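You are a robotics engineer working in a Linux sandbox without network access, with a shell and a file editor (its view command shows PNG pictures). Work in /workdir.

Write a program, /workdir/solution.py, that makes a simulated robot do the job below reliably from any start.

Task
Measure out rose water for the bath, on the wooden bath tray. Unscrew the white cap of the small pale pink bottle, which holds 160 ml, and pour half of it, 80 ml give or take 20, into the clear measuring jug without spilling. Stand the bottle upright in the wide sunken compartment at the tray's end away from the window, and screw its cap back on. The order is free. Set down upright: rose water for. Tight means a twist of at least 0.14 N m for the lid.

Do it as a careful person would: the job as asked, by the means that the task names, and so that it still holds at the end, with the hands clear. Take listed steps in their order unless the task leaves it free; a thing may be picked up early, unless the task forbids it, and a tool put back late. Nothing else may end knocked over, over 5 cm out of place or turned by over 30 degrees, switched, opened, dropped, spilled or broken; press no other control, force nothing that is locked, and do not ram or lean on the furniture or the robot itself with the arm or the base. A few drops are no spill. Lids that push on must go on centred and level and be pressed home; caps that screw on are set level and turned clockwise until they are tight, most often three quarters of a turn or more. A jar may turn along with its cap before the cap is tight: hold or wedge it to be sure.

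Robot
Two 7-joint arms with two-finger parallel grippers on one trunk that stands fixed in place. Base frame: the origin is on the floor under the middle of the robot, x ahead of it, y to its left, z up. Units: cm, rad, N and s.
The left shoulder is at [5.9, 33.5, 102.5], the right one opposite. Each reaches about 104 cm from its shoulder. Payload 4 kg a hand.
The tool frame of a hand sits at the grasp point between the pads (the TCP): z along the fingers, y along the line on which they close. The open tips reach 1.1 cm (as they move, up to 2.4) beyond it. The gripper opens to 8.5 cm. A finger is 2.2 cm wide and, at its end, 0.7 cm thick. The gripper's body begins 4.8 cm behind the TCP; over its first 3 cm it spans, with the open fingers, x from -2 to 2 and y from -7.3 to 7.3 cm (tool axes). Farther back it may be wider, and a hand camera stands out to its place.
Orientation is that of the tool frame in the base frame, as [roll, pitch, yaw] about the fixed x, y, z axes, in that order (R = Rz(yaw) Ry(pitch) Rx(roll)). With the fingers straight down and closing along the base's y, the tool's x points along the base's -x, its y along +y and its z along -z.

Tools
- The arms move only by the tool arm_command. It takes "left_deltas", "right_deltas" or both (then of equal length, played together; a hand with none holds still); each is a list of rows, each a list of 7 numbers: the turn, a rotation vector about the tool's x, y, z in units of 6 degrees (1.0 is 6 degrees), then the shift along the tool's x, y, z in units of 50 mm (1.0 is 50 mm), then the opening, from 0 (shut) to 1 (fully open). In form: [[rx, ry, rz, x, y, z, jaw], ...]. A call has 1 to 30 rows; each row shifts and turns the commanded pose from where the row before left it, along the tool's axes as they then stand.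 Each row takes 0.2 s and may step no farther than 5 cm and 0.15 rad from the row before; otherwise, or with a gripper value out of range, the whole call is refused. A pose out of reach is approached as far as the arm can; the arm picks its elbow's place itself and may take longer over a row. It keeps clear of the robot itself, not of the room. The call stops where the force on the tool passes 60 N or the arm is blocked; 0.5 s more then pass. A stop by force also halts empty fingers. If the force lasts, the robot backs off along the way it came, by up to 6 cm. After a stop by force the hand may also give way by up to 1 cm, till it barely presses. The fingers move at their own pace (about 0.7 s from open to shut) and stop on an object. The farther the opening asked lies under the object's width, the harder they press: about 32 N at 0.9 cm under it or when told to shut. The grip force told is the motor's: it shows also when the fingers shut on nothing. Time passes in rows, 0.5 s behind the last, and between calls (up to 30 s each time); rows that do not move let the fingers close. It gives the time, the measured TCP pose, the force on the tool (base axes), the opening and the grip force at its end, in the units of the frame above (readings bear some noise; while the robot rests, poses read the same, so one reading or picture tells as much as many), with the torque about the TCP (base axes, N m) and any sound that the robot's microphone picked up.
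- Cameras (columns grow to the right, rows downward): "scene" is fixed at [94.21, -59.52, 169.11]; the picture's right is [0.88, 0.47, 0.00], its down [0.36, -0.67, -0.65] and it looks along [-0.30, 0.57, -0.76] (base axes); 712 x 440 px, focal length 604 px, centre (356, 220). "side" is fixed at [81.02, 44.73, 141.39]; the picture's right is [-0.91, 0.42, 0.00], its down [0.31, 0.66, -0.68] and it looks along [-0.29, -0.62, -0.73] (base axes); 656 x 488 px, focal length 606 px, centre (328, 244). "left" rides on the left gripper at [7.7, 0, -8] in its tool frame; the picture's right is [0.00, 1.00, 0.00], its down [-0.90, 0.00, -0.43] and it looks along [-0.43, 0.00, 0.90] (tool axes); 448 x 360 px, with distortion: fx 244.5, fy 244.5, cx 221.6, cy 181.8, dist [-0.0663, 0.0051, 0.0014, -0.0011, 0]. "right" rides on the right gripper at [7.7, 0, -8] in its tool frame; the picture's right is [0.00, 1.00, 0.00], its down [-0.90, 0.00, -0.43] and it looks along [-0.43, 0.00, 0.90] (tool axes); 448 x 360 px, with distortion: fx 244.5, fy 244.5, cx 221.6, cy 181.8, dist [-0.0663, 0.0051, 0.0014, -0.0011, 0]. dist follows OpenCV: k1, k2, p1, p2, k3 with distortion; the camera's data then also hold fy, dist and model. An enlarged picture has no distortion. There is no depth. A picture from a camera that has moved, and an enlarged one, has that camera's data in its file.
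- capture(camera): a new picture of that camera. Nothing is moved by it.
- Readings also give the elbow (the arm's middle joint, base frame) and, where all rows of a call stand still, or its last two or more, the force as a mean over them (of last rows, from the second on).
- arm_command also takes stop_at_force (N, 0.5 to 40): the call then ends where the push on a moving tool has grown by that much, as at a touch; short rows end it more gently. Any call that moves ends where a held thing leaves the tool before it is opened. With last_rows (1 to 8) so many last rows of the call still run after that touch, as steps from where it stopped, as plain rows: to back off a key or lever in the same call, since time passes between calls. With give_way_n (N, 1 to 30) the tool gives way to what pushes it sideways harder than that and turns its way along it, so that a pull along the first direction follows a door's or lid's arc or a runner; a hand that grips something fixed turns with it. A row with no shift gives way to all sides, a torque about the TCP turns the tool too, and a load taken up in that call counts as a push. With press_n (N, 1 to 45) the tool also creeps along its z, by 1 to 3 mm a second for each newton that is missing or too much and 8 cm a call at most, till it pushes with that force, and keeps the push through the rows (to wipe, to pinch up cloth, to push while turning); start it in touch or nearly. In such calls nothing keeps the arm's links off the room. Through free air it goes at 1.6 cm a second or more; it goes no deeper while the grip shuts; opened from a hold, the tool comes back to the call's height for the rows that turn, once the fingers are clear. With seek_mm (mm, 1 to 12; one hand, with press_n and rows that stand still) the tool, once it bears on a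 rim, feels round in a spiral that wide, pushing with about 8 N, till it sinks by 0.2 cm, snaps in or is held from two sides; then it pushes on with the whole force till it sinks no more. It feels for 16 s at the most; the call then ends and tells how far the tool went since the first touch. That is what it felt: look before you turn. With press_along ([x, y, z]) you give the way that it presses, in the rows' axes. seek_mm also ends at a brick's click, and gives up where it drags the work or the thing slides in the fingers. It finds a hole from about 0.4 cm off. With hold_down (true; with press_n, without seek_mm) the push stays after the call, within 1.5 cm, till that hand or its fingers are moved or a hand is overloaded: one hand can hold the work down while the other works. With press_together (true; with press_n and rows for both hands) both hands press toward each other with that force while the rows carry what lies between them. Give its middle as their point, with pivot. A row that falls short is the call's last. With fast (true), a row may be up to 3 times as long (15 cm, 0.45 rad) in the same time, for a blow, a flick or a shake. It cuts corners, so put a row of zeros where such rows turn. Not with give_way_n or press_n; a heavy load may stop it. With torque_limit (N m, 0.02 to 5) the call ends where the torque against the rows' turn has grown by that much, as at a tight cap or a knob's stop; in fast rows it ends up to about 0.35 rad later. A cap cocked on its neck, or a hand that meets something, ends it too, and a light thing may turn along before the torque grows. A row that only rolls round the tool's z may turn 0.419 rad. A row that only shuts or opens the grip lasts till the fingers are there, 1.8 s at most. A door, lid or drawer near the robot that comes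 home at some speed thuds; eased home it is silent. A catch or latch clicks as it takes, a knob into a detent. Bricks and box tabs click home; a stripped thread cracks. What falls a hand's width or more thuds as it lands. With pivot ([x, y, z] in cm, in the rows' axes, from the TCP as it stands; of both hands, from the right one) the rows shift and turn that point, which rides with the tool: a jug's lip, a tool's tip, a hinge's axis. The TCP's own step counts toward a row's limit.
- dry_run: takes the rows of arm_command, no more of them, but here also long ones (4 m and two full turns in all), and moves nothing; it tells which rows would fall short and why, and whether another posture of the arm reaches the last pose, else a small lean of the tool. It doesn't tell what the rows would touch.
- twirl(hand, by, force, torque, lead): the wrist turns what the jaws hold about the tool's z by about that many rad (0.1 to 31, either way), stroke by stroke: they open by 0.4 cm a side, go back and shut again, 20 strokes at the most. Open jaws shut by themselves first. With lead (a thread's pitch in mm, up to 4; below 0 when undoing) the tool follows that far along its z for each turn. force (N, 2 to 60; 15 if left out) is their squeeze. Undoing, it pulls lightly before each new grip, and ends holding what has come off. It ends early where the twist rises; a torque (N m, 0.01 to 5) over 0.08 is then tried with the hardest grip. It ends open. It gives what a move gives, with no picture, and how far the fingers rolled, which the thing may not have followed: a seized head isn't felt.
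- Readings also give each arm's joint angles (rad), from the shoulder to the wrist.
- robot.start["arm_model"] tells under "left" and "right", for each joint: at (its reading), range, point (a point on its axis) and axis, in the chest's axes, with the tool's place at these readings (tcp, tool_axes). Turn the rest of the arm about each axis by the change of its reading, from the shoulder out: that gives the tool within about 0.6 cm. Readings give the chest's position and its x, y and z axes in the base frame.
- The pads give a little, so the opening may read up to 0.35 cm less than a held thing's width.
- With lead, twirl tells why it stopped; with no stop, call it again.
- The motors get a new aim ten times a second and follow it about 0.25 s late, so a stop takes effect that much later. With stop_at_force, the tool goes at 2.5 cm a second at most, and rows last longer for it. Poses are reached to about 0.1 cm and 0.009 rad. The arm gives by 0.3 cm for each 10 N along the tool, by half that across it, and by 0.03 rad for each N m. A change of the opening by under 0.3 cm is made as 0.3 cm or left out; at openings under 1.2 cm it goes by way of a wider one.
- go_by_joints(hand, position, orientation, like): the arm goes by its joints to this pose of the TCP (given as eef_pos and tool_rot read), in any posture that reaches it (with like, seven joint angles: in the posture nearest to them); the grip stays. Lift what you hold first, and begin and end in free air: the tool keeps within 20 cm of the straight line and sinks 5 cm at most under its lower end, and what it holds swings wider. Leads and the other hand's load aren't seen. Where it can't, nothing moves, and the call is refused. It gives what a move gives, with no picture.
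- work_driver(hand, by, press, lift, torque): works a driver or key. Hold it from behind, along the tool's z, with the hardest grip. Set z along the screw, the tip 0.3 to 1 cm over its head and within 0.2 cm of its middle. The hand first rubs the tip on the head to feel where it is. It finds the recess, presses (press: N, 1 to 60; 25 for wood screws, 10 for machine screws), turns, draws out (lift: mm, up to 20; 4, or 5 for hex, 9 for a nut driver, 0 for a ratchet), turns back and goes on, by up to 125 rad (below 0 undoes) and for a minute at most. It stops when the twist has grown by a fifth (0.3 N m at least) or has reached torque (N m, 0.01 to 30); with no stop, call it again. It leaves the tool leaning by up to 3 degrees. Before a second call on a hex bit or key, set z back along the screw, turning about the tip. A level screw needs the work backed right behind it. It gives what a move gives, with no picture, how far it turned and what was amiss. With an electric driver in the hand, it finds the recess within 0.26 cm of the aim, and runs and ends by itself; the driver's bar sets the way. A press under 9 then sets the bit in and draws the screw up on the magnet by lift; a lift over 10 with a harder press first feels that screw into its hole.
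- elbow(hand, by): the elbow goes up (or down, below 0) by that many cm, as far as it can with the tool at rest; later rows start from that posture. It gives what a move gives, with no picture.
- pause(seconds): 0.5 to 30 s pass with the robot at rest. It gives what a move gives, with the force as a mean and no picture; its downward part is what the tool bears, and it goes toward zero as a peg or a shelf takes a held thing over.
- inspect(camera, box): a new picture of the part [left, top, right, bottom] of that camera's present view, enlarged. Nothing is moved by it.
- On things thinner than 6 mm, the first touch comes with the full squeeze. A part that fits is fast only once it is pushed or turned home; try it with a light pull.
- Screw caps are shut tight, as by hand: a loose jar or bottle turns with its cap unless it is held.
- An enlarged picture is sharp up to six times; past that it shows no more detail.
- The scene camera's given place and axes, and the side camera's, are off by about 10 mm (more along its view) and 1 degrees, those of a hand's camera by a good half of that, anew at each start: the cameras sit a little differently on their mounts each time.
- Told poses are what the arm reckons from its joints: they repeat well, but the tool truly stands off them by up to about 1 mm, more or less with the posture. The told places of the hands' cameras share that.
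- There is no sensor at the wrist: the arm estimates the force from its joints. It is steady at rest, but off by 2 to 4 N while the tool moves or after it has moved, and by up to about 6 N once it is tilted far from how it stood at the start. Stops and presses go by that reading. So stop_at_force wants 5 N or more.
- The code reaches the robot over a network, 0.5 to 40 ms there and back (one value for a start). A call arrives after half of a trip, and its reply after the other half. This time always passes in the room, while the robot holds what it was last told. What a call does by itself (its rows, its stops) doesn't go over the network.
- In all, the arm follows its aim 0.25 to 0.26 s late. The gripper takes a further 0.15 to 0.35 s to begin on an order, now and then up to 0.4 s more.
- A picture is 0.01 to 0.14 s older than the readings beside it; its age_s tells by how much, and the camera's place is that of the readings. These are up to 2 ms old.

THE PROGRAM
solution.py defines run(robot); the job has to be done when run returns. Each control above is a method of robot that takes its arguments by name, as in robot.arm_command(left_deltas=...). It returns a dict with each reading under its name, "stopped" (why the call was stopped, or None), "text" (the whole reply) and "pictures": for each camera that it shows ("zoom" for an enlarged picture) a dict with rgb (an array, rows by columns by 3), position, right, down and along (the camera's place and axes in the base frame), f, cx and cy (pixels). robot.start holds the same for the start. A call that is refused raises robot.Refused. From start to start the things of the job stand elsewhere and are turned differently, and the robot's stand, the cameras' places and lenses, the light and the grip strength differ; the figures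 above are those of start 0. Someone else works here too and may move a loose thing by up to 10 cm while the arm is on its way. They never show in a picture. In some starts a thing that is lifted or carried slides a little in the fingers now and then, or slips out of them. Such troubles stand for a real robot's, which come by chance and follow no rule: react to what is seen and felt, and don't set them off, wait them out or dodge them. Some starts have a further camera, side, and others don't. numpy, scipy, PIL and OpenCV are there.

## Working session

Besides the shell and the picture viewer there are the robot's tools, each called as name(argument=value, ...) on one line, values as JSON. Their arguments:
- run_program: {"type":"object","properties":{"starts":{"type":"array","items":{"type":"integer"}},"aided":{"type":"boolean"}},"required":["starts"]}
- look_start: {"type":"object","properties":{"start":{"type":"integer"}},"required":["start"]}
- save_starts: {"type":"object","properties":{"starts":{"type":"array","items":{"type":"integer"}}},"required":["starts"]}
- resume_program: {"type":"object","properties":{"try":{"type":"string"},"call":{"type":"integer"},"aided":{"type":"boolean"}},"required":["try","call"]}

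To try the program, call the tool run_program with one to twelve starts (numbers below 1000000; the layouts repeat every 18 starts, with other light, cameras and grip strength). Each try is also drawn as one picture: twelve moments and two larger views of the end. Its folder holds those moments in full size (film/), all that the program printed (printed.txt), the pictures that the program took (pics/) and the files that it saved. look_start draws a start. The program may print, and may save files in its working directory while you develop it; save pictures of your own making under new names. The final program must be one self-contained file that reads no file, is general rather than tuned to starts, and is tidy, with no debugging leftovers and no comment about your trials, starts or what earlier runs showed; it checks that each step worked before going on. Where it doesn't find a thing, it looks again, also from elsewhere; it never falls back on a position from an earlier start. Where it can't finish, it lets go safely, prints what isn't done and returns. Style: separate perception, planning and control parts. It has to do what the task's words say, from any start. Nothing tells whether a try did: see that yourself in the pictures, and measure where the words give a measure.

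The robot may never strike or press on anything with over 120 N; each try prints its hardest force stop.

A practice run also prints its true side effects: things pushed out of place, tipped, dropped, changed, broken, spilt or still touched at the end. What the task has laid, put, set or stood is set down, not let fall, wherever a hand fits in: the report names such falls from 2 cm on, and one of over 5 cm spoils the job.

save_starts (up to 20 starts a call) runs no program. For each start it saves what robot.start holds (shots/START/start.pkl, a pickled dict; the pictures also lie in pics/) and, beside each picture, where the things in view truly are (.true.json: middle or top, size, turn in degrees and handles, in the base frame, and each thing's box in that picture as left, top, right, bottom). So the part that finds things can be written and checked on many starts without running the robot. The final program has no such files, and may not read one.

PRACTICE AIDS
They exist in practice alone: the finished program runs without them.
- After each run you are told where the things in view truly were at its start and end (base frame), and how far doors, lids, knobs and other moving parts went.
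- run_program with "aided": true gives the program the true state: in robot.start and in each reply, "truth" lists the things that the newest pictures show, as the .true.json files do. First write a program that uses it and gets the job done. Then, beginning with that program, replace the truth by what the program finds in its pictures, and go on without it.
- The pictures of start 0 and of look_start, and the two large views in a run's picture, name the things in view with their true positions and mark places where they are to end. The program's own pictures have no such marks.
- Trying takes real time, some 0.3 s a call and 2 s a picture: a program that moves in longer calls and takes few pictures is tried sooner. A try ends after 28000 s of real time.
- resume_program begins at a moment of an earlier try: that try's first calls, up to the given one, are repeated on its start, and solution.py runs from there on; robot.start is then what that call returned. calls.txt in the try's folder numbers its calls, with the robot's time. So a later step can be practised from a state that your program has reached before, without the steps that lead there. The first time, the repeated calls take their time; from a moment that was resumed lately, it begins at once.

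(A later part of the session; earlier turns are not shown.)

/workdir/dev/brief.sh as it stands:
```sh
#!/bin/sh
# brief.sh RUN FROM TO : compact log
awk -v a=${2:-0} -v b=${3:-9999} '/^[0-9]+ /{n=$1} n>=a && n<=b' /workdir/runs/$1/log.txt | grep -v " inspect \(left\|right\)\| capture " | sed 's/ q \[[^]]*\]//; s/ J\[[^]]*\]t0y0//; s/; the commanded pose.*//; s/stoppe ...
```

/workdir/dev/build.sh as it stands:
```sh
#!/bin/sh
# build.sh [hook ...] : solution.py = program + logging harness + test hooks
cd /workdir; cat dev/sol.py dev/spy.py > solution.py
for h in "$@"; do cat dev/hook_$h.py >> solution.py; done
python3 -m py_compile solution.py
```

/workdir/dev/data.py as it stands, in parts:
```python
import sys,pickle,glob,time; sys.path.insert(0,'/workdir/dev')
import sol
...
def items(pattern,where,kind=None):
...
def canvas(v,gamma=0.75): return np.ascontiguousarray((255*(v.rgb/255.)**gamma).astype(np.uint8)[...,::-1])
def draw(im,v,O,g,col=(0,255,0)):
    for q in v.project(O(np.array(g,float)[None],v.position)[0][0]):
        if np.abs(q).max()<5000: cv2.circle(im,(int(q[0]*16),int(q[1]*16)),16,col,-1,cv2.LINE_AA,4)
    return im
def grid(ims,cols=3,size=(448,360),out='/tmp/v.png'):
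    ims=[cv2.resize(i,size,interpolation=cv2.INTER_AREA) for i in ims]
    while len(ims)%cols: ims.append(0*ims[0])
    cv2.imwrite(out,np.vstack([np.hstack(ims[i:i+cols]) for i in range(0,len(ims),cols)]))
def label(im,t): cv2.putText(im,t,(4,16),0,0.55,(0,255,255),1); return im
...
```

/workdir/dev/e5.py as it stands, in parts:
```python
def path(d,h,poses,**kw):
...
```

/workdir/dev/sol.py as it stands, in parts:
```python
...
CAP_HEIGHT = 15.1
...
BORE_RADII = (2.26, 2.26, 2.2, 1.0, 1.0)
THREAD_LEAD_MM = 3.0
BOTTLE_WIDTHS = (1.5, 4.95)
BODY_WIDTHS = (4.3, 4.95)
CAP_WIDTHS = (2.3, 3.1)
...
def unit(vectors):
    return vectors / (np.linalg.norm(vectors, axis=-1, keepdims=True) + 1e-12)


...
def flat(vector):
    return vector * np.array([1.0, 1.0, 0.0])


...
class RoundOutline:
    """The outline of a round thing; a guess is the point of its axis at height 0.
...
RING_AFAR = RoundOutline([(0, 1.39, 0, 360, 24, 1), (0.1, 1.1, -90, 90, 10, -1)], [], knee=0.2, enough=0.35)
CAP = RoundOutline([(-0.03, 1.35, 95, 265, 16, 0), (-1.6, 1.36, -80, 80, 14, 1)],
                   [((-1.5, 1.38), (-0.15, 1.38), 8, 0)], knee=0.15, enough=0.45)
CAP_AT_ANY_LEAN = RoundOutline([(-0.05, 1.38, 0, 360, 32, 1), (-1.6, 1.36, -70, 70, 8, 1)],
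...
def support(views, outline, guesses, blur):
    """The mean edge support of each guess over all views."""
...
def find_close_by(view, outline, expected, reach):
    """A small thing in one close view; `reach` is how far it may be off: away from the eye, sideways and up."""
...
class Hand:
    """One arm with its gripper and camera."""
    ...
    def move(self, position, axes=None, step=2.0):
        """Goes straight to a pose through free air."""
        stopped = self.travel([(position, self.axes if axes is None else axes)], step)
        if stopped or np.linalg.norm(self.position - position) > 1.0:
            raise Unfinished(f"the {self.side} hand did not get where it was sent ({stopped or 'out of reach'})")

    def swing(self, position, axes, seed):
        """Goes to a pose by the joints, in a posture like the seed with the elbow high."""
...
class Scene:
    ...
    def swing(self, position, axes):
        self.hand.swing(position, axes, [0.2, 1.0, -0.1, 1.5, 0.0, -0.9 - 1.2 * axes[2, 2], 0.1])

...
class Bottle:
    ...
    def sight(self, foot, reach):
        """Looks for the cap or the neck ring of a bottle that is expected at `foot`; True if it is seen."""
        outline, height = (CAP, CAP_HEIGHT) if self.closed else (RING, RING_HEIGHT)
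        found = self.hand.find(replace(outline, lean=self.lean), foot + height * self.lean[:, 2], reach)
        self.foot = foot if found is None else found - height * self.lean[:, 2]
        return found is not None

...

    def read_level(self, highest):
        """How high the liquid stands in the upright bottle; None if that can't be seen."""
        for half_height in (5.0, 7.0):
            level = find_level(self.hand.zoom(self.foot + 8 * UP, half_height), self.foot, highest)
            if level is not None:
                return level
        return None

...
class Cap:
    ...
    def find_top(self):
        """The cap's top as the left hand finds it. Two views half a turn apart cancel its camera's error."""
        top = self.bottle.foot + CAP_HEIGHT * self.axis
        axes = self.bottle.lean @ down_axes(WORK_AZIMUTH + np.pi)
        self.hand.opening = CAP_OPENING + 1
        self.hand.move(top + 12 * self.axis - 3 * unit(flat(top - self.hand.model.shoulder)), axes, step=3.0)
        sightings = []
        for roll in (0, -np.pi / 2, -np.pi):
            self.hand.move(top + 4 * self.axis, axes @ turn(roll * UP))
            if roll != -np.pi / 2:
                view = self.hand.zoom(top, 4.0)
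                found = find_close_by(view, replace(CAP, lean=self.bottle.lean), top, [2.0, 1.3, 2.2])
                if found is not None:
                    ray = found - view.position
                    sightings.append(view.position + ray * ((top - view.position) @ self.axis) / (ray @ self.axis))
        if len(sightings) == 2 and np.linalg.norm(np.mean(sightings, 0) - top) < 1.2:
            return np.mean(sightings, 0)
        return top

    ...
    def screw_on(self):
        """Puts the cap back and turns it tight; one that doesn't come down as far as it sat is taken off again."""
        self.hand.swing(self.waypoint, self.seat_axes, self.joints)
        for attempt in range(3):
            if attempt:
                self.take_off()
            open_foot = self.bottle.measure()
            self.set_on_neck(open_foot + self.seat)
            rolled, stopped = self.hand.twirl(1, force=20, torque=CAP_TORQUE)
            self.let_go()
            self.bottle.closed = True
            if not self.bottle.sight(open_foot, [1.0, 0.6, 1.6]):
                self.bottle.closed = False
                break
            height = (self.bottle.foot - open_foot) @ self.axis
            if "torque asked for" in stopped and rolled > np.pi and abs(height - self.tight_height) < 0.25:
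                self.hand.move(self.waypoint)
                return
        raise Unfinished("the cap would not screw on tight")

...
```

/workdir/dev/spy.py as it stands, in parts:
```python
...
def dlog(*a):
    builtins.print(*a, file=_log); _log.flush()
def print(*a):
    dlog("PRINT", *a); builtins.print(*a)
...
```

```bash
cd /workdir; python3 dev/events.py '025_*' | grep -v "press/seek"; dev/brief.sh 025_start2000 80 124 250 | sed 's/screw_on>//'
```

```text
025_start2000 124 calls ml ['162', '80'] rolled ['-5.0', '4.74', '-4.8', '1.69']
      119 ew_on>take_off>find_top>move ['left hand out of reach, approached as far as the arm can: row 16 (row 16:
      PRINT Trouble: the left hand did not get where it was sent (out of reach)
      PRINT Not done: screwing the cap on tight
025_start2001 99 calls ml ['162', '85'] rolled ['-5.0', '4.74']
025_start2002 100 calls ml ['162', '81'] rolled ['-5.4', '4.74']
025_start2003 100 calls ml ['162', '79'] rolled ['-5.0', '4.74']
      58 re_out>pour>lift_to>bring slide [-0.1 -0.1 -0.4] tilt 0>1
025_start2004 98 calls ml ['163', '87'] rolled ['-4.8', '4.74']
025_start2005 124 calls ml ['162', '79'] rolled ['-5.0', '4.74', '-4.8', '3.19']
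025_start2006 99 calls ml ['161', '79'] rolled ['-5.0', '4.74']
025_start2007 99 calls ml ['162', '81'] rolled ['-4.8', '4.74']
      40 tip>move slide [0. 0. 0.] tilt 0>4
      54 tip>move slide [ 0.  0. -0.] tilt 4>0
      65 measure_out>pour>tip_out slide [-0.2 -0.  -0.4] tilt 0>2
      81 screw_on>swing cap slide 1.7>1.4 tilt 3
025_start2008 99 calls ml ['162', '83'] rolled ['-5.0', '4.74']
      58 re_out>pour>lift_to>bring slide [-0.1 -0.1 -0.4] tilt 0>1
025_start2009 99 calls ml ['163', '86'] rolled ['-4.8', '4.32']
025_start2010 98 calls ml ['162', '80'] rolled ['-4.8', '4.74']
      65 measure_out>pour>tip_out slide [-0.3 -0.1 -1. ] tilt 0>4
025_start2011 99 calls ml ['161', '82'] rolled ['-5.0', '4.74']
    search RING [67.4   0.95 70.21] off [-0.11 -0.05  0.18] score 0.67  0.2s
    level 5.300000000000003 80 ml
82 t159.1 tip>move right [67.53, 0.97, 64.91] w 4.69 F [1.0, 3.7, -0.8]  B[67.5, 0.9, 64.4]t0y-39 L[73.1, 20.2, 92.8]t30y-137 
83 t163.4 swing left [60.39, 11.98, 88.3] w 2.76 F [0.2, 2.8, -0.4]  B[67.5, 0.9, 64.4]t0y-39 L[60.4, 12.0, 86.5]t0y-110 
    search RING [67.33  0.89 70.24] off [-0.11 -0.08  0.02] score 0.67  0.2s
85 t166.0 set_on_neck>move left [67.4, 0.8, 78.98] w 2.76 F [0.8, -0.7, -1.6]  B[67.5, 0.9, 64.4]t0y-39 L[67.4, 0.8, 77.2]t0y-110 
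86 t167.2 set_on_neck>move left [67.45, 0.77, 75.98] w 2.76 F [-0.6, -0.5, -1.1]  B[67.5, 0.9, 64.4]t0y-39 L[67.4, 0.8, 74.2]t0y-110 
87 t171.0 set_on_neck>feel_toward left [67.49, 0.83, 73.48] w 2.76 F [0.2, -0.1, 0.9]  B[67.5, 0.9, 64.4]t0y-40 L[67.5, 0.9, 71.7]t0y-110 ["stop 16 (left hand): the force on the tool changed by as much as was asked
88 t188.1 set_on_neck>stay left [68.13, 1.03, 73.51] w 2.76 F [-9.3, -3.4, 9.0]  B[67.8, 1.0, 64.4]t2y-43 L[68.0, 1.0, 71.7]t2y-112 ['the left tool went since the first touch: [0.61, 0.22, 0.04]']
89 t189.3 set_on_neck>move left [67.84, 0.92, 73.48] w 2.73 F [-2.2, -1.1, 6.4]  B[67.7, 0.9, 64.4]t1y-43 L[67.8, 0.9, 71.7]t0y-110 
90 t190.8 set_on_neck>grip>stay left [67.82, 0.95, 73.48] w 4.83 F [0.3, -0.7, -0.9]  B[67.5, 0.9, 64.4]t1y-43 L[67.6, 1.0, 71.7]t1y-111 
91 t191.6 set_on_neck>shift left [68.02, 1.38, 72.95] w 4.83 F [0.5, 0.0, -1.3]  B[67.5, 0.9, 64.4]t1y-43 L[67.6, 1.0, 71.7]t1y-111 
92 t211.3 twirl left [67.45, 0.8, 72.7] w 4.13 F [1.0, 1.3, -0.6]  B[67.5, 0.9, 64.4]t0y-45 L[67.4, 0.9, 71.4]t0y-26 ['fingers rolled: 4.747', 'strokes: 3', 'stopped: the twist at the wrist rose to the torque asked for']
93 t212.6 let_go>grip>stay left [67.45, 0.8, 72.7] w 4.79 F [0.8, 1.5, -0.7]  B[67.5, 0.9, 64.4]t0y-45 L[67.4, 0.9, 71.4]t0y-26 
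94 t214.2 let_go>shift left [67.44, 0.74, 77.73] w 4.79 F [0.7, 2.5, -1.3]  B[67.5, 0.9, 64.4]t0y-45 L[67.4, 0.9, 71.4]t0y-26 
    search CAP [67.49  1.07 71.48] off [ 0.16  0.18 -0.86] score 0.52  0.1s
96 t217.1 take_off>find_top>move left [64.89, 2.54, 83.45] w 5.81 F [1.3, -0.9, -1.0]  B[67.5, 0.9, 64.4]t0y-45 L[67.4, 0.9, 71.4]t0y-26 
97 t218.6 take_off>find_top>move left [67.45, 1.09, 75.46] w 5.81 F [-0.2, 0.7, -1.3]  B[67.5, 0.9, 64.4]t0y-45 L[67.4, 0.9, 71.4]t0y-26 
    search CAP [66.55  0.05 73.24] off [-0.93 -1.02  1.76] score 0.66  0.4s
99 t222.3 take_off>find_top>move left [67.45, 1.08, 75.51] w 5.81 F [0.3, 0.8, -1.0]  B[67.5, 0.9, 64.4]t0y-45 L[67.4, 0.9, 71.4]t0y-26 
100 t225.7 take_off>find_top>move left [67.46, 1.12, 75.51] w 5.81 F [0.9, -1.0, -1.0]  B[67.5, 0.9, 64.4]t0y-45 L[67.4, 0.9, 71.4]t0y-26 
    search CAP [67.92  1.57 73.06] off [0.43 0.5  1.58] score 0.74  0.3s
102 t227.4 take_off>move left [67.27, 0.75, 72.32] w 5.81 F [-0.5, -0.4, -1.5]  B[67.5, 0.9, 64.4]t0y-45 L[67.4, 0.9, 71.4]t0y-26 
103 t228.9 take_off>grip>stay left [67.27, 0.77, 72.36] w 2.73 F [-0.9, 0.6, -1.9]  B[67.5, 0.9, 64.4]t0y-45 L[67.5, 0.9, 71.4]t0y-26 
104 t250.6 take_off>twirl left [67.48, 0.89, 73.17] w 2.73 F [-0.5, -1.2, -3.7]  B[67.5, 0.9, 64.4]t0y-45 L[67.5, 1.0, 72.1]t0y-106 ['fingers rolled: -4.887', 'strokes: 3', 'stopped: it has come off its thread and is still held']
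105 t252.1 take_off>shift left [67.46, 0.9, 78.24] w 2.73 F [0.3, -0.6, -1.2]  B[67.5, 0.9, 64.4]t0y-45 L[67.5, 0.9, 77.2]t0y-106 
    search RING [67.39  0.95 70.19] off [-0.05 -0.03 -0.03] score 0.66  0.2s
    search RING [67.32  0.89 70.24] off [-0.13 -0.09  0.02] score 0.67  0.2s
108 t253.3 set_on_neck>move left [67.37, 0.81, 78.18] w 2.73 F [0.3, -0.2, -1.2]  B[67.5, 0.9, 64.4]t0y-45 L[67.4, 0.8, 77.2]t0y-106 
109 t254.4 set_on_neck>move left [67.4, 0.8, 75.16] w 2.73 F [-0.3, -0.4, 0.2]  B[67.5, 0.9, 64.4]t0y-45 L[67.4, 0.9, 74.1]t0y-106 
110 t258.2 set_on_neck>feel_toward left [67.49, 0.83, 72.68] w 2.73 F [-0.5, -0.6, -0.5]  B[67.5, 0.9, 64.4]t0y-45 L[67.5, 0.9, 71.7]t0y-106 ["stop 16 (left hand): the force on the tool changed by as much as was asked
111 t275.4 set_on_neck>stay left [67.65, 0.97, 72.69] w 2.73 F [-3.0, -0.3, 8.5]  B[67.6, 1.0, 64.4]t0y-45 L[67.6, 1.0, 71.7]t0y-106 ['the left tool went since the first touch: [0.12, 0.17, 0.0]']
112 t276.1 set_on_neck>move left [67.66, 0.9, 72.7] w 2.73 F [-2.8, 1.2, 9.4]  B[67.6, 1.0, 64.4]t0y-45 L[67.6, 0.9, 71.7]t0y-106 
113 t277.9 set_on_neck>grip>stay left [67.65, 0.92, 72.69] w 4.79 F [1.0, 1.1, -1.4]  B[67.5, 0.9, 64.4]t0y-45 L[67.5, 0.9, 71.7]t0y-106 
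114 t278.6 set_on_neck>shift left [67.61, 0.99, 72.03] w 4.79 F [0.0, 0.5, -0.7]  B[67.5, 0.9, 64.4]t0y-45 L[67.5, 0.9, 71.7]t0y-106 
115 t305.2 twirl left [67.46, 0.91, 71.96] w 4.09 F [-0.8, 0.3, -1.0]  B[67.5, 0.9, 64.4]t0y-45 L[67.5, 0.9, 71.5]t0y102 ['fingers rolled: 1.693', 'strokes: 4', 'stopped: the twist at the wrist rose to the torque asked for']
116 t306.3 let_go>grip>stay left [67.46, 0.91, 71.96] w 4.79 F [-0.5, 0.4, -1.0]  B[67.5, 0.9, 64.4]t0y-45 L[67.5, 0.9, 71.5]t0y102 
117 t307.8 let_go>shift left [67.48, 0.87, 76.96] w 4.79 F [0.6, -0.3, -2.5]  B[67.5, 0.9, 64.4]t0y-45 L[67.5, 0.9, 71.5]t0y102 
    search CAP [67.3  0.9 72.4] off [-0.02  0.01  0.06] score 0.54  0.1s
119 t312.4 take_off>find_top>move left [65.35, 1.89, 82.39] w 5.81 F [0.2, -0.2, -1.6]  B[67.5, 0.9, 64.4]t0y-45 L[67.5, 0.9, 71.5]t0y102 ['left hand out of reach, approached as far as the arm can: row 16 (row 16: joint 7 at its end (1 is at
120 t313.2 tip>move right [67.52, 0.95, 64.91] w 4.58 F [0.1, 4.0, -1.9]  B[67.5, 0.9, 64.4]t0y-45 L[67.5, 0.9, 71.5]t0y102 
PRINT Trouble: the left hand did not get where it was sent (out of reach)
121 t314.3 release_bottle>let_go>grip>stay right [67.53, 0.96, 64.92] w 6.61 F [0.1, 4.1, -1.8]  B[67.5, 0.9, 64.4]t0y-45 L[67.5, 0.9, 71.5]t0y102 
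122 t316.2 release_bottle>let_go>shift right [57.0, -5.21, 65.03] w 6.61 F [1.5, 3.1, -2.8]  B[67.5, 0.9, 64.4]t0y-45 L[67.5, 0.9, 71.5]t0y102 
    search CAP [67.57  1.12 72.38] off [0.27 0.21 0.24] score 0.61  0.3s
124 t318.1 release_bottle>shift right [57.0, -5.23, 74.97] w 6.61 F [1.3, 3.4, -2.8]  B[67.5, 0.9, 64.4]t0y-45 L[67.5, 0.9, 71.5]t0y102 
PRINT Not done: screwing the cap on tight
```

```bash
cd /workdir; grep -h -A1 "screw_on inspect" runs/02[245]_*/log.txt | grep "search CAP" | awk '{print $(NF-6),$(NF-5),$(NF-4),$(NF-3),$(NF-2),$(NF-1)}' | tr '\n' ';'; cat > /tmp/t9.py <<'EOF'
import sys; sys.path.insert(0,'/workdir/dev')
from data import *
ims=[]
for pat in ('025_start2000','025_start2005','025_start2001'):
  for d in items(pat,'screw'):
    if not d['closed'] or d['side']!='right' or 'take_off' in d['where']: continue
    v=d['view']; l=d['T']['lid']
    p=np.array(l['centre'])+[0,0,0.8]
    exp=d['foot']+CAP_HEIGHT*d['lean'][:,2]
    im=canvas(v); f=find_close_by(v,replace(CAP,enough=0),exp,[1,.6,1.6])
    draw(im,v,CAP,f); ims.append(label(im,d['name'][4:]+d['where'][:9]+' %.2f'%support([v],CAP,f[None],1)[0]))
    print(d['name'],f-p)
grid(ims[:9],3,(448,360))
EOF
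python3 /tmp/t9.py
```

```text
off [-0.26 -0.35 0.05] score 0.64;off [-0.06 -0.01 -0.02] score 0.60;off [-0.23 -0.08 -0.02] score 0.65;off [-0.12 -0.07 -0.08] score 0.59;off [-0.16 -0.19 0.01] score 0.66;[ 0.06 -0.12 -0.04] score 0.67;off [-0.19 -0.05 -0.06] score 0.61;off [-0. 0.04 -0.07] score 0.61;off [-0.29 -0.18 -0.01] score 0.66;off [-0.18 -0.08 -0.02] score 0.65;off [-0.11 -0.15 -0.03] score 0.64;[ 0.16 0.18 -0.86] score 0.52;off [-0.02 0.01 0.06] score 0.54;[-0.18 -0.07 -0. ] score 0.62;0.08 -0.01 -0. ] score 0.60;[ 0.07 -0.15 -0.01] score 0.62;off [-0.19 -0.11 0.06] score 0.62;[ 0.08 0.23 -0.71] score 0.49;off [-0.41 -0.23 0.17] score 0.47;off [-0.42 -0.32 0.03] score 0.66;[ 0.01 0.08 -0.05] score 0.61;off [-0.04 0.07 -0.01] score 0.61;off [-0.09 0.1 -0.05] score 0.53;off [-0.21 -0.03 -0.04] score 0.67;off [-0.09 -0.05 -0.01] score 0.61;025_start2000:043 [-0.29 -0.01  0.1 ]
025_start2000:095 [ 0.09  0.17 -0.72]
025_start2000:118 [-0.2  0.   0.1]
025_start2005:041 [ 0.01  0.06 -0.01]
025_start2005:095 [ 0.22  0.21 -0.68]
025_start2005:118 [-0.18 -0.12  0.16]
025_start2001:041 [ 0.05 -0.06 -0.21]
025_start2001:093 [ 0.01 -0.03 -0.2 ]
```

View /tmp/v.png

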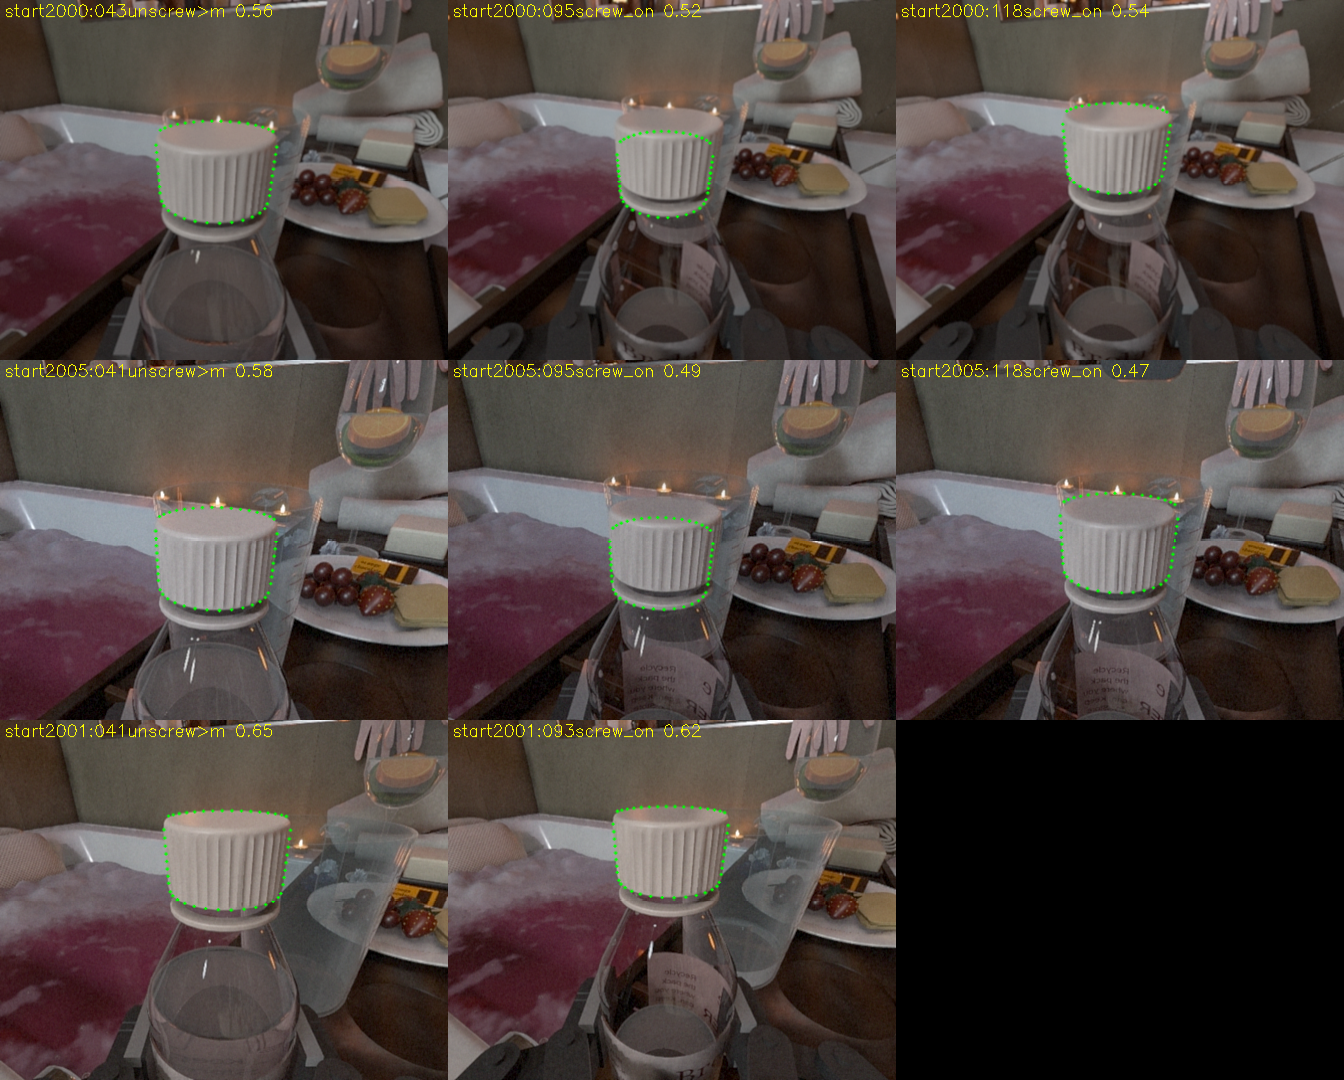

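```bash
cd /workdir; cat > /tmp/t10.py <<'EOF'
import sys; sys.path.insert(0,'/workdir/dev')
from data import *
from collections import defaultdict
V={'old':CAP}
for h,n in ((-2.2,12),(-2.15,12)):
    V[f'ring{h}']=RoundOutline(CAP.arcs+[(h,1.39,-70,70,n,1)],CAP.walls,knee=0.15,enough=0)
res=defaultdict(list)
for pat in ('022_*','024_*','025_*'):
  for d in items(pat,''):
    if not d['closed'] or 'zoom' not in d['pictures'] or 'lid' not in d['T']: continue
    w=d['where']
    if 'read_level' in w: continue
    v=d['view']; l=d['T']['lid']
    if l['tilt']>8: continue
    if d['side']=='left': kind='left'
    elif 'screw' in w: kind='screw'
    elif 'approach' in w or 'release' in w: kind='far'
    else: kind='held'
    if kind in('held','far') and int(d['name'][-3:])%3: continue
    p=np.array(l['centre'])+0.8*d['lean'][:,2]
    for k,O in V.items():
        O=replace(O,enough=0,lean=d['lean'])
        f=find_close_by(v,O,p,[1.2,.7,1.8] if kind!='left' else [2,1.3,2.2]); s=support([v],O,f[None],1)[0]
        g=find_close_by(v,O,p-[0,0,1.1],[.6,.6,.6]); s2=support([v],O,g[None],1)[0]
        e=f-p
        if kind=='left': r=f-v.position; e=v.position+r*(p-v.position)[2]/r[2]-p
        res[kind,k].append((s,s-s2,*e))
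for k in sorted(res):
    a=np.array(res[k]); print(k,len(a),'score',np.percentile(a[:,0],[0,10,50]),'margin',np.percentile(a[:,1],[0,10,50]),'err mean',a[:,2:].mean(0),'sd',a[:,2:].std(0),'max',np.abs(a[:,2:]).max(0))
EOF
python3 /tmp/t10.py
```

```text
('far', 'old') 29 score [0.55 0.58 0.61] margin [0.12 0.16 0.22] err mean [-0.02  0.01 -0.01] sd [0.14 0.11 0.13] max [0.35 0.27 0.36]
('far', 'ring-2.15') 29 score [0.54 0.57 0.6 ] margin [0.15 0.22 0.26] err mean [ 0.05  0.06 -0.02] sd [0.18 0.13 0.13] max [0.57 0.46 0.36]
('far', 'ring-2.2') 29 score [0.48 0.51 0.54] margin [0.08 0.14 0.22] err mean [ 0.1   0.09 -0.03] sd [0.2  0.17 0.13] max [0.92 0.75 0.37]
('held', 'old') 88 score [0.52 0.57 0.62] margin [0.02 0.11 0.19] err mean [-0.01  0.   -0.03] sd [0.1  0.07 0.12] max [0.34 0.29 0.41]
('held', 'ring-2.15') 88 score [0.54 0.57 0.61] margin [0.1  0.19 0.25] err mean [ 0.04  0.04 -0.04] sd [0.1  0.07 0.12] max [0.29 0.22 0.36]
('held', 'ring-2.2') 88 score [0.47 0.5  0.54] margin [0.06 0.13 0.19] err mean [ 0.09  0.09 -0.05] sd [0.12 0.1  0.12] max [0.35 0.37 0.43]
('left', 'old') 52 score [0.63 0.67 0.73] margin [-0.    0.    0.19] err mean [-0.05 -0.02  0.  ] sd [0.41 0.31 0.  ] max [0.99 0.93 0.  ]
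('left', 'ring-2.15') 52 score [0.62 0.63 0.66] margin [-0.    0.    0.19] err mean [-0.01  0.    0.  ] sd [0.4  0.31 0.  ] max [0.99 0.92 0.  ]
('left', 'ring-2.2') 52 score [0.6  0.62 0.64] margin [-0.    0.01  0.16] err mean [-0.    0.01  0.  ] sd [0.4  0.31 0.  ] max [1.01 0.92 0.  ]
('screw', 'old') 49 score [0.46 0.54 0.62] margin [-0.    0.07  0.15] err mean [-0.    0.02 -0.11] sd [0.14 0.1  0.2 ] max [0.39 0.27 0.82]
('screw', 'ring-2.15') 49 score [0.52 0.58 0.62] margin [0.08 0.17 0.22] err mean [ 0.03  0.05 -0.07] sd [0.13 0.08 0.13] max [0.3  0.27 0.41]
('screw', 'ring-2.2') 49 score [0.47 0.52 0.55] margin [0.07 0.11 0.16] err mean [ 0.08  0.09 -0.08] sd [0.14 0.1  0.13] max [0.3  0.35 0.42]
```

```bash
cd /workdir; sed -i 's/for h,n in ((-2.2,12),(-2.15,12)):/V={}\nfor h,n in ((-2.12,12),(-2.09,12),(-2.06,12)):/' /tmp/t10.py; sed -i "s/if d\['side'\]=='left': kind='left'/if d['side']=='left': continue/" /tmp/t10.py; python3 /tmp/t10.py
```

```text
('far', 'ring-2.06') 29 score [0.48 0.58 0.63] margin [0.22 0.23 0.29] err mean [-0.04  0.   -0.01] sd [0.13 0.09 0.13] max [0.39 0.23 0.36]
('far', 'ring-2.09') 29 score [0.51 0.58 0.63] margin [0.2  0.24 0.29] err mean [-0.02  0.01 -0.01] sd [0.17 0.12 0.13] max [0.61 0.33 0.36]
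('far', 'ring-2.12') 29 score [0.55 0.57 0.62] margin [0.18 0.24 0.29] err mean [ 0.02  0.05 -0.02] sd [0.17 0.12 0.13] max [0.5  0.39 0.36]
('held', 'ring-2.06') 88 score [0.55 0.61 0.64] margin [0.18 0.23 0.28] err mean [-0.02  0.   -0.03] sd [0.1  0.06 0.12] max [0.32 0.21 0.35]
('held', 'ring-2.09') 88 score [0.56 0.6  0.64] margin [0.15 0.23 0.28] err mean [-0.    0.01 -0.03] sd [0.1  0.06 0.12] max [0.3  0.22 0.36]
('held', 'ring-2.12') 88 score [0.55 0.59 0.63] margin [0.13 0.21 0.28] err mean [ 0.02  0.03 -0.04] sd [0.11 0.07 0.12] max [0.3  0.22 0.35]
('screw', 'ring-2.06') 49 score [0.49 0.6  0.65] margin [0.1  0.19 0.26] err mean [-0.04 -0.   -0.06] sd [0.12 0.07 0.12] max [0.37 0.19 0.36]
('screw', 'ring-2.09') 49 score [0.52 0.59 0.65] margin [0.08 0.17 0.26] err mean [-0.01  0.02 -0.06] sd [0.12 0.08 0.12] max [0.35 0.22 0.4 ]
('screw', 'ring-2.12') 49 score [0.53 0.59 0.64] margin [0.08 0.17 0.25] err mean [ 0.01  0.03 -0.06] sd [0.12 0.08 0.12] max [0.31 0.24 0.4 ]
```

```bash
cd /workdir; python3 - <<'EOF'
s=open('dev/sol.py').read()
def rep(a,b):
    global s
    assert s.count(a)==1,(s.count(a),a)
    s=s.replace(a,b)
rep('''CAP = RoundOutline([(-0.03, 1.35, 95, 265, 16, 0), (-1.6, 1.36, -80, 80, 14, 1)],
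''','''CAP = RoundOutline([(-0.03, 1.35, 95, 265, 16, 0), (-1.6, 1.36, -80, 80, 14, 1), (-2.1, 1.39, -70, 70, 12, 1)],
''')
rep('''THREAD_LEAD_MM = 3.0
''','''THREAD_LEAD_MM = 3.0
THREAD_TURN = 1.5 * np.pi
''')
rep('''        self.hand.move(top + 12 * self.axis - 3 * unit(flat(top - self.hand.model.shoulder)), axes, step=3.0)
''','''        self.hand.move(self.waypoint, step=3.0)
        self.hand.swing(top + 12 * self.axis - 3 * unit(flat(top - self.hand.model.shoulder)), axes,
                        self.hand.model.rest)
''')
rep('''            if not self.bottle.sight(open_foot, [1.0, 0.6, 1.6]):
                self.bottle.closed = False
                break
            height = (self.bottle.foot - open_foot) @ self.axis
            if "torque asked for" in stopped and rolled > np.pi and abs(height - self.tight_height) < 0.25:
''','''            if not self.bottle.sight(open_foot + (self.tight_height + 0.6) * self.axis, [1.0, 0.6, 0.9]):
                self.bottle.closed = False
                break
            gap = (self.bottle.foot - open_foot) @ self.axis - self.tight_height
            if "torque asked for" in stopped and rolled > THREAD_TURN - 0.7 and gap < 0.25:
''')
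open('dev/sol.py','w').write(s)
EOF
awk 'length>120' dev/sol.py; cat dev/hook_redo.py; grep -h "find_top>move left" runs/025_start200[0-7]/log.txt | sed 's/ w .* q / q /; s/B\[.*//' | awk 'NR%4==1' | cut -c1-170
```

```text
_twirl = Hand.twirl
_once4 = {"redo": True}
def _t(self, sense, **k):
    rolled, stopped = _twirl(self, sense, **k)
    if sense > 0 and _once4.pop("redo", False): dlog("HOOK redo"); return 0.5, stopped
    return rolled, stopped
Hand.twirl = _t
44 t72.0 unscrew>take_off>find_top>move left [64.83, 2.36, 84.26] q [ 0.38  1.05 -0.29  0.82  0.26  1.3   2.02]  
96 t217.1 screw_on>take_off>find_top>move left [64.89, 2.54, 83.45] q [ 0.24  1.15 -0.77  0.82  0.71  1.37  1.84]  
119 t312.4 screw_on>take_off>find_top>move left [65.35, 1.89, 82.39] q [ 0.86  1.43  1.7   0.84 -1.55  1.76 -3.06]  
46 t80.0 unscrew>take_off>find_top>move left [72.58, 5.93, 76.01] q [ 0.39  1.32  0.02  0.45 -0.01  1.36 -0.9 ]  
48 t77.5 unscrew>take_off>find_top>move left [62.65, 6.02, 76.19] q [ 0.56  1.04  0.26  1.11 -0.26  1.02 -0.81]  
46 t78.9 unscrew>take_off>find_top>move left [72.72, 5.95, 76.07] q [ 0.39  1.32  0.02  0.44 -0.02  1.38 -0.9 ]  
46 t79.6 unscrew>take_off>find_top>move left [67.69, 0.82, 76.13] q [ 0.42  1.24 -0.24  0.64  0.23  1.28 -1.08]  
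46 t78.1 unscrew>take_off>find_top>move left [67.4, 1.03, 76.1] q [ 0.52  1.21  0.13  0.69 -0.13  1.25 -0.95]  
100 t223.4 screw_on>take_off>find_top>move left [67.78, 1.05, 75.58] q [ 0.4   1.25 -0.27  0.65  0.27  1.26 -1.1 ]  
46 t79.7 unscrew>take_off>find_top>move left [67.51, 0.99, 76.33] q [ 0.46  1.22 -0.06  0.66  0.06  1.26 -1.02]  
46 t80.8 unscrew>take_off>find_top>move left [71.87, 1.39, 76.29] q [ 0.45  1.31  0.04  0.45 -0.04  1.33 -0.96]  
```

```bash
cd /workdir; cat > dev/hook_redo.py <<'EOF'

_twirl = Hand.twirl
_redos = [1, 1]
def _t(self, sense, **k):
    rolled, stopped = _twirl(self, sense, **k)
    if sense > 0 and _redos and _redos.pop(): dlog("HOOK redo"); return 0.5, stopped
    return rolled, stopped
Hand.twirl = _t
EOF
dev/build.sh redo
```

```text
(no output)
```

run_program(starts=[2000,2005,2007], aided=true)

```text
start 2000: the program ran to its end; ended at 413 s after 150 calls; force stops 0; side effects: none; picture: runs/026_start2000/film.png
truly, at the start (base frame, cm): rose water bottle middle [77.6, -5.1, 66.2], turned -40.0 degrees; measuring jug middle [81.2, 6.0, 64.6], turned 0.0 degrees; bath tray's end compartment top [68.0, 1.0, 57.0], turned -90.0 degrees; lid middle [77.6, -5.1, 73.1], turned -40.0 degrees
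truly, at the end (base frame, cm): rose water bottle middle [67.7, 1.0, 64.4], turned -45.0 degrees; measuring jug middle [81.2, 6.0, 64.6], turned 0.0 degrees; bath tray's end compartment top [68.0, 1.0, 57.0], turned -90.0 degrees; lid middle [67.7, 1.0, 71.3], turned 13.0 degrees; strawberry middle [92.4, -2.4, 60.3], turned 70.0 degrees; bunch of grapes middle [93.8, 1.7, 60.9], turned -80.0 degrees; cheese slice middle [94.5, -6.3, 60.6], turned -78.0 degrees; cheese slice middle [94.5, -6.1, 60.2], turned -83.0 degrees; snack plate middle [94.8, -1.2, 59.8], turned -90.0 degrees; strawberry middle [97.0, -1.4, 60.3], turned -78.0 degrees
truly, parts that move: wire book rest turns from 0 (shut) to 35 (open) degrees: -0 at the start, -0 to -0 on the way, -0 at the end
Done.

start 2005: the program ran to its end; ended at 420 s after 158 calls; force stops 0; side effects: none; picture: runs/026_start2005/film.png
truly, at the start (base frame, cm): rose water bottle middle [75.6, -5.9, 66.2], turned 15.0 degrees; measuring jug middle [81.2, 6.0, 64.6], turned 0.0 degrees; bath tray's end compartment top [68.0, 1.0, 57.0], turned -90.0 degrees; lid middle [75.6, -5.9, 73.1], turned 15.0 degrees
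truly, at the end (base frame, cm): rose water bottle middle [68.3, 1.2, 64.4], turned 15.0 degrees; measuring jug middle [81.2, 6.0, 64.6], turned 0.0 degrees; bath tray's end compartment top [68.0, 1.0, 57.0], turned -90.0 degrees; lid middle [68.3, 1.2, 71.3], turned 68.0 degrees; strawberry middle [92.4, -2.4, 60.3], turned 70.0 degrees; bunch of grapes middle [93.8, 1.7, 60.9], turned -80.0 degrees; cheese slice middle [94.5, -6.2, 60.6], turned -78.0 degrees; cheese slice middle [94.5, -6.1, 60.2], turned -83.0 degrees; snack plate middle [94.8, -1.2, 59.8], turned -90.0 degrees; strawberry middle [97.0, -1.4, 60.3], turned -78.0 degrees; chocolate bar middle [100.5, -2.3, 60.4], turned -101.0 degrees
truly, parts that move: wire book rest turns from 0 (shut) to 35 (open) degrees: -0 at the start, -0 to -0 on the way, -0 at the end
Done.

start 2007: the program ran to its end; ended at 411 s after 150 calls; force stops 0; side effects: none; picture: runs/026_start2007/film.png
truly, at the start (base frame, cm): rose water bottle middle [85.6, -10.2, 66.2], turned -80.0 degrees; measuring jug middle [86.2, 1.0, 64.6], turned 0.0 degrees; bath tray's end compartment top [73.0, -4.0, 57.0], turned -90.0 degrees
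truly, at the end (base frame, cm): rose water bottle middle [72.1, 0.6, 64.4], turned -75.0 degrees; measuring jug middle [86.2, 1.0, 64.6], turned 0.0 degrees; bath tray's end compartment top [73.0, -4.0, 57.0], turned -90.0 degrees; lid middle [72.1, 0.6, 71.3], turned -17.0 degrees; strawberry middle [97.4, -7.4, 60.3], turned 70.0 degrees; bunch of grapes middle [98.8, -3.3, 60.9], turned -80.0 degrees; cheese slice middle [99.5, -11.3, 60.6], turned -78.0 degrees; cheese slice middle [99.5, -11.1, 60.2], turned -83.0 degrees; snack plate middle [99.8, -6.2, 59.8], turned -90.0 degrees; strawberry middle [102.0, -6.4, 60.3], turned -78.0 degrees
truly, parts that move: wire book rest turns from 0 (shut) to 35 (open) degrees: -0 at the start, -0 to -0 on the way, -0 at the end
Done.
```

```bash
cd /workdir; python3 dev/events.py '026_*' | grep -v "press/seek"; grep -h "set_on_neck>stay" runs/02[2456]_*/log.txt | sed 's/ q \[[^]]*\]//; s/ J\[[^]]*\]t0y0//; s/screw_on>set_on_neck>stay left//; s/the left tool went since the first touch//' | cut -c1-170; grep -h "set_on_neck>feel" runs/02[2456]_*/log.txt | grep -o " L\[[^]]*\]" | awk '{print $3}' | sort | uniq -c
```

```text
026_start2000 150 calls ml ['162', '79'] rolled ['-5.0', '4.74', '-5.0', '4.74', '-5.0', '4.74']
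026_start2005 158 calls ml ['162', '84'] rolled ['-5.0', '4.74', '-5.0', '4.74', '-5.0', '4.74']
      26 nd_at>carry>lift_to>bring slide [ 0.4  0.2 -1.9] tilt 0>1
026_start2007 150 calls ml ['162', '83'] rolled ['-5.0', '4.74', '-5.0', '4.74', '-5.0', '4.74']
86 t173.6  [72.21, 5.82, 73.11] w 2.73 F [0.2, 1.9, 1.6]  B[72.3, 5.8, 64.4]t0y-174 L[72.3, 5.8, 71.7]t0y104 [': [0.05, -0.11, -0.93]', 'stopped in row 2 (left hand): it 
97 t200.3  [67.42, 1.05, 73.39] w 2.72 F [-5.3, -2.9, 6.9]  B[67.4, 1.0, 64.4]t1y136 L[67.5, 1.0, 71.7]t1y67 [': [0.24, 0.27, 0.02]']
123 t245.2  [68.19, -3.46, 72.6] w 2.67 F [0.7, 4.8, 9.6]  B[68.1, -3.3, 64.4]t1y45 L[68.1, -3.4, 71.7]t1y-24 [': [0.13, -0.34, 0.01]']
86 t177.8  [67.62, 0.71, 71.95] w 2.67 F [-1.6, 0.5, 1.3]  B[67.7, 0.7, 64.4]t0y134 L[67.6, 0.7, 71.8]t1y61 [': [0.02, 0.03, -0.8]', 'stopped in row 2 (left hand): it san
123 t244.8  [72.61, 5.92, 73.25] w 2.69 F [-0.9, 0.9, 2.1]  B[72.6, 5.9, 64.4]t0y-165 L[72.7, 5.9, 71.7]t0y114 [': [-0.02, -0.28, -0.93]', 'stopped in row 2 (left hand): 
86 t178.9  [67.52, 0.42, 73.11] w 2.73 F [1.1, -2.0, 0.5]  B[67.5, 0.6, 64.4]t1y-43 L[67.5, 0.5, 71.7]t1y-112 [': [0.09, -0.2, -0.92]', 'stopped in row 2 (left hand): it 
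86 t189.4  [72.15, 0.55, 73.29] w 2.71 F [2.3, 5.7, 4.9]  B[72.6, 0.4, 64.5]t3y-75 L[72.2, 0.5, 71.7]t3y-159 [': [0.15, -0.48, -0.01]']
98 t184.1  [63.45, 6.24, 73.26] w 2.71 F [-2.0, -1.8, 1.0]  B[63.3, 6.3, 64.4]t1y105 L[63.4, 6.3, 71.7]t1y56 [': [0.3, 0.15, -0.93]', 'stopped in row 2 (left hand): it sa
88 t181.2  [67.69, -3.61, 72.89] w 2.67 F [-0.1, 3.6, 8.2]  B[67.6, -3.5, 64.4]t0y60 L[67.6, -3.6, 71.7]t0y-23 [': [0.2, -0.23, 0.0]']
86 t186.6  [72.85, 5.85, 73.45] w 2.72 F [-1.8, 5.5, 8.8]  B[73.0, 5.8, 64.4]t0y-166 L[72.9, 5.8, 71.6]t0y115 [': [0.2, -0.27, -0.01]']
104 t206.5  [73.49, 6.67, 73.27] w 2.72 F [-9.4, -5.4, 11.1]  B[73.4, 6.4, 64.4]t1y105 L[73.4, 6.6, 71.7]t1y26 [': [0.26, 0.49, 0.02]']
88 t188.1  [68.13, 1.03, 73.51] w 2.76 F [-9.3, -3.4, 9.0]  B[67.8, 1.0, 64.4]t2y-43 L[68.0, 1.0, 71.7]t2y-112 [': [0.61, 0.22, 0.04]']
111 t275.4  [67.65, 0.97, 72.69] w 2.73 F [-3.0, -0.3, 8.5]  B[67.6, 1.0, 64.4]t0y-45 L[67.6, 1.0, 71.7]t0y-106 [': [0.12, 0.17, 0.0]']
86 t187.1  [72.61, 5.19, 73.18] w 2.72 F [2.4, 4.4, 6.3]  B[72.8, 5.3, 64.4]t1y3 L[72.6, 5.2, 71.7]t1y-68 [': [0.1, -0.5, 0.01]']
88 t171.6  [62.66, 5.91, 73.35] w 2.72 F [0.1, -0.1, -0.6]  B[62.7, 5.9, 64.4]t0y-71 L[62.7, 5.9, 71.7]t0y-120 [': [0.12, 0.11, -0.93]', 'stopped in row 2 (left hand): it
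88 t173.4  [72.87, 5.79, 72.89] w 2.73 F [-1.2, 0.4, 0.7]  B[72.8, 5.8, 64.4]t0y105 L[72.8, 5.8, 71.7]t0y37 [': [0.32, 0.03, -0.93]', 'stopped in row 2 (left hand): it sa
86 t169.9  [67.55, 0.54, 73.3] w 2.72 F [-1.7, 0.5, 1.1]  B[67.6, 0.6, 64.4]t0y136 L[67.6, 0.6, 71.7]t0y59 [': [-0.05, -0.06, -0.94]', 'stopped in row 2 (left hand): it s
88 t186.5  [67.87, 0.97, 73.45] w 2.75 F [-5.2, -3.7, 9.5]  B[67.8, 0.9, 64.4]t1y15 L[67.9, 1.0, 71.7]t1y-58 [': [0.37, 0.28, 0.01]']
111 t273.3  [67.39, 1.21, 72.7] w 2.72 F [-5.5, -7.4, 11.7]  B[67.5, 1.1, 64.4]t1y15 L[67.5, 1.2, 71.7]t1y-49 [': [-0.08, 0.46, 0.01]']
86 t186.5  [68.29, 0.86, 73.35] w 2.77 F [-8.4, -0.1, 9.9]  B[68.0, 0.8, 64.5]t2y-6 L[68.3, 0.9, 71.7]t2y-75 [': [0.64, 0.09, 0.03]']
86 t183.8  [72.76, 0.92, 73.07] w 2.72 F [-2.6, 3.7, 8.8]  B[73.0, 0.8, 64.4]t1y-76 L[72.8, 0.8, 71.7]t2y-153 [': [0.26, -0.31, -0.01]']
86 t187.5  [72.89, 6.22, 73.33] w 2.73 F [-1.1, -3.6, 7.8]  B[72.9, 6.2, 64.4]t0y45 L[72.9, 6.2, 71.7]t0y-21 [': [0.09, 0.26, 0.0]']
86 t184.6  [68.07, -3.15, 73.02] w 2.72 F [-5.2, -1.0, 9.3]  B[67.9, -3.2, 64.4]t1y-15 L[68.1, -3.1, 71.7]t1y-97 [': [0.35, 0.23, 0.01]']
86 t173.9  [68.34, -2.63, 73.37] w 2.75 F [0.2, 0.4, 0.1]  B[68.3, -2.6, 64.4]t0y-165 L[68.3, -2.6, 71.7]t0y118 [': [-0.1, 0.19, -0.93]', 'stopped in row 2 (left hand): i
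86 t188.1  [72.67, 5.65, 73.14] w 2.71 F [-1.0, 6.4, 6.9]  B[72.7, 5.6, 64.4]t0y-104 L[72.7, 5.6, 71.6]t0y-174 [': [0.23, -0.23, -0.01]']
89 t191.2  [67.85, 1.29, 73.49] w 2.73 F [-1.6, -3.0, 6.3]  B[67.7, 1.3, 64.4]t1y-43 L[67.8, 1.3, 71.7]t1y-112 [': [0.16, 0.3, 0.02]']
113 t285.2  [67.54, 1.54, 73.38] w 2.73 F [-6.8, -9.4, 9.0]  B[67.6, 1.4, 64.4]t1y-44 L[67.6, 1.5, 71.7]t0y-96 [': [-0.03, 0.5, 0.0]']
137 t379.0  [67.86, 0.71, 73.43] w 2.76 F [-1.4, 4.9, 7.1]  B[67.9, 0.8, 64.4]t1y-45 L[67.9, 0.8, 71.7]t0y-77 [': [0.18, -0.23, 0.01]']
97 t197.4  [68.21, 1.69, 73.34] w 2.72 F [-7.2, -7.5, 10.2]  B[68.3, 1.5, 64.4]t1y15 L[68.4, 1.6, 71.7]t1y-60 [': [0.01, 0.52, 0.0]']
121 t294.0  [68.35, 0.98, 73.41] w 2.72 F [-0.5, 5.1, 8.6]  B[68.4, 1.1, 64.4]t0y15 L[68.4, 1.0, 71.7]t0y-41 [': [0.1, -0.23, 0.01]']
145 t386.1  [68.53, 1.4, 73.46] w 2.72 F [-5.6, -3.1, 8.4]  B[68.6, 1.3, 64.4]t0y15 L[68.6, 1.4, 71.7]t0y-21 [': [0.31, 0.2, 0.0]']
89 t190.7  [72.0, 0.5, 73.38] w 2.72 F [-2.6, 5.4, 9.0]  B[72.2, 0.4, 64.5]t2y-76 L[72.0, 0.5, 71.7]t2y-146 [': [0.36, -0.37, -0.02]']
113 t284.0  [71.8, 0.82, 73.32] w 2.76 F [-1.3, 2.8, 8.3]  B[72.1, 0.6, 64.4]t2y-75 L[71.9, 0.7, 71.7]t2y-127 [': [0.2, -0.23, -0.01]']
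137 t376.8  [71.71, 0.92, 73.29] w 2.76 F [-1.6, 5.0, 9.0]  B[72.0, 0.7, 64.4]t2y-75 L[71.8, 0.8, 71.7]t2y-107 [': [0.17, -0.17, -0.02]']
     25 71.7]
      9 72.6]
```

```bash
cd /workdir; dev/build.sh
```

```text
(no output)
```

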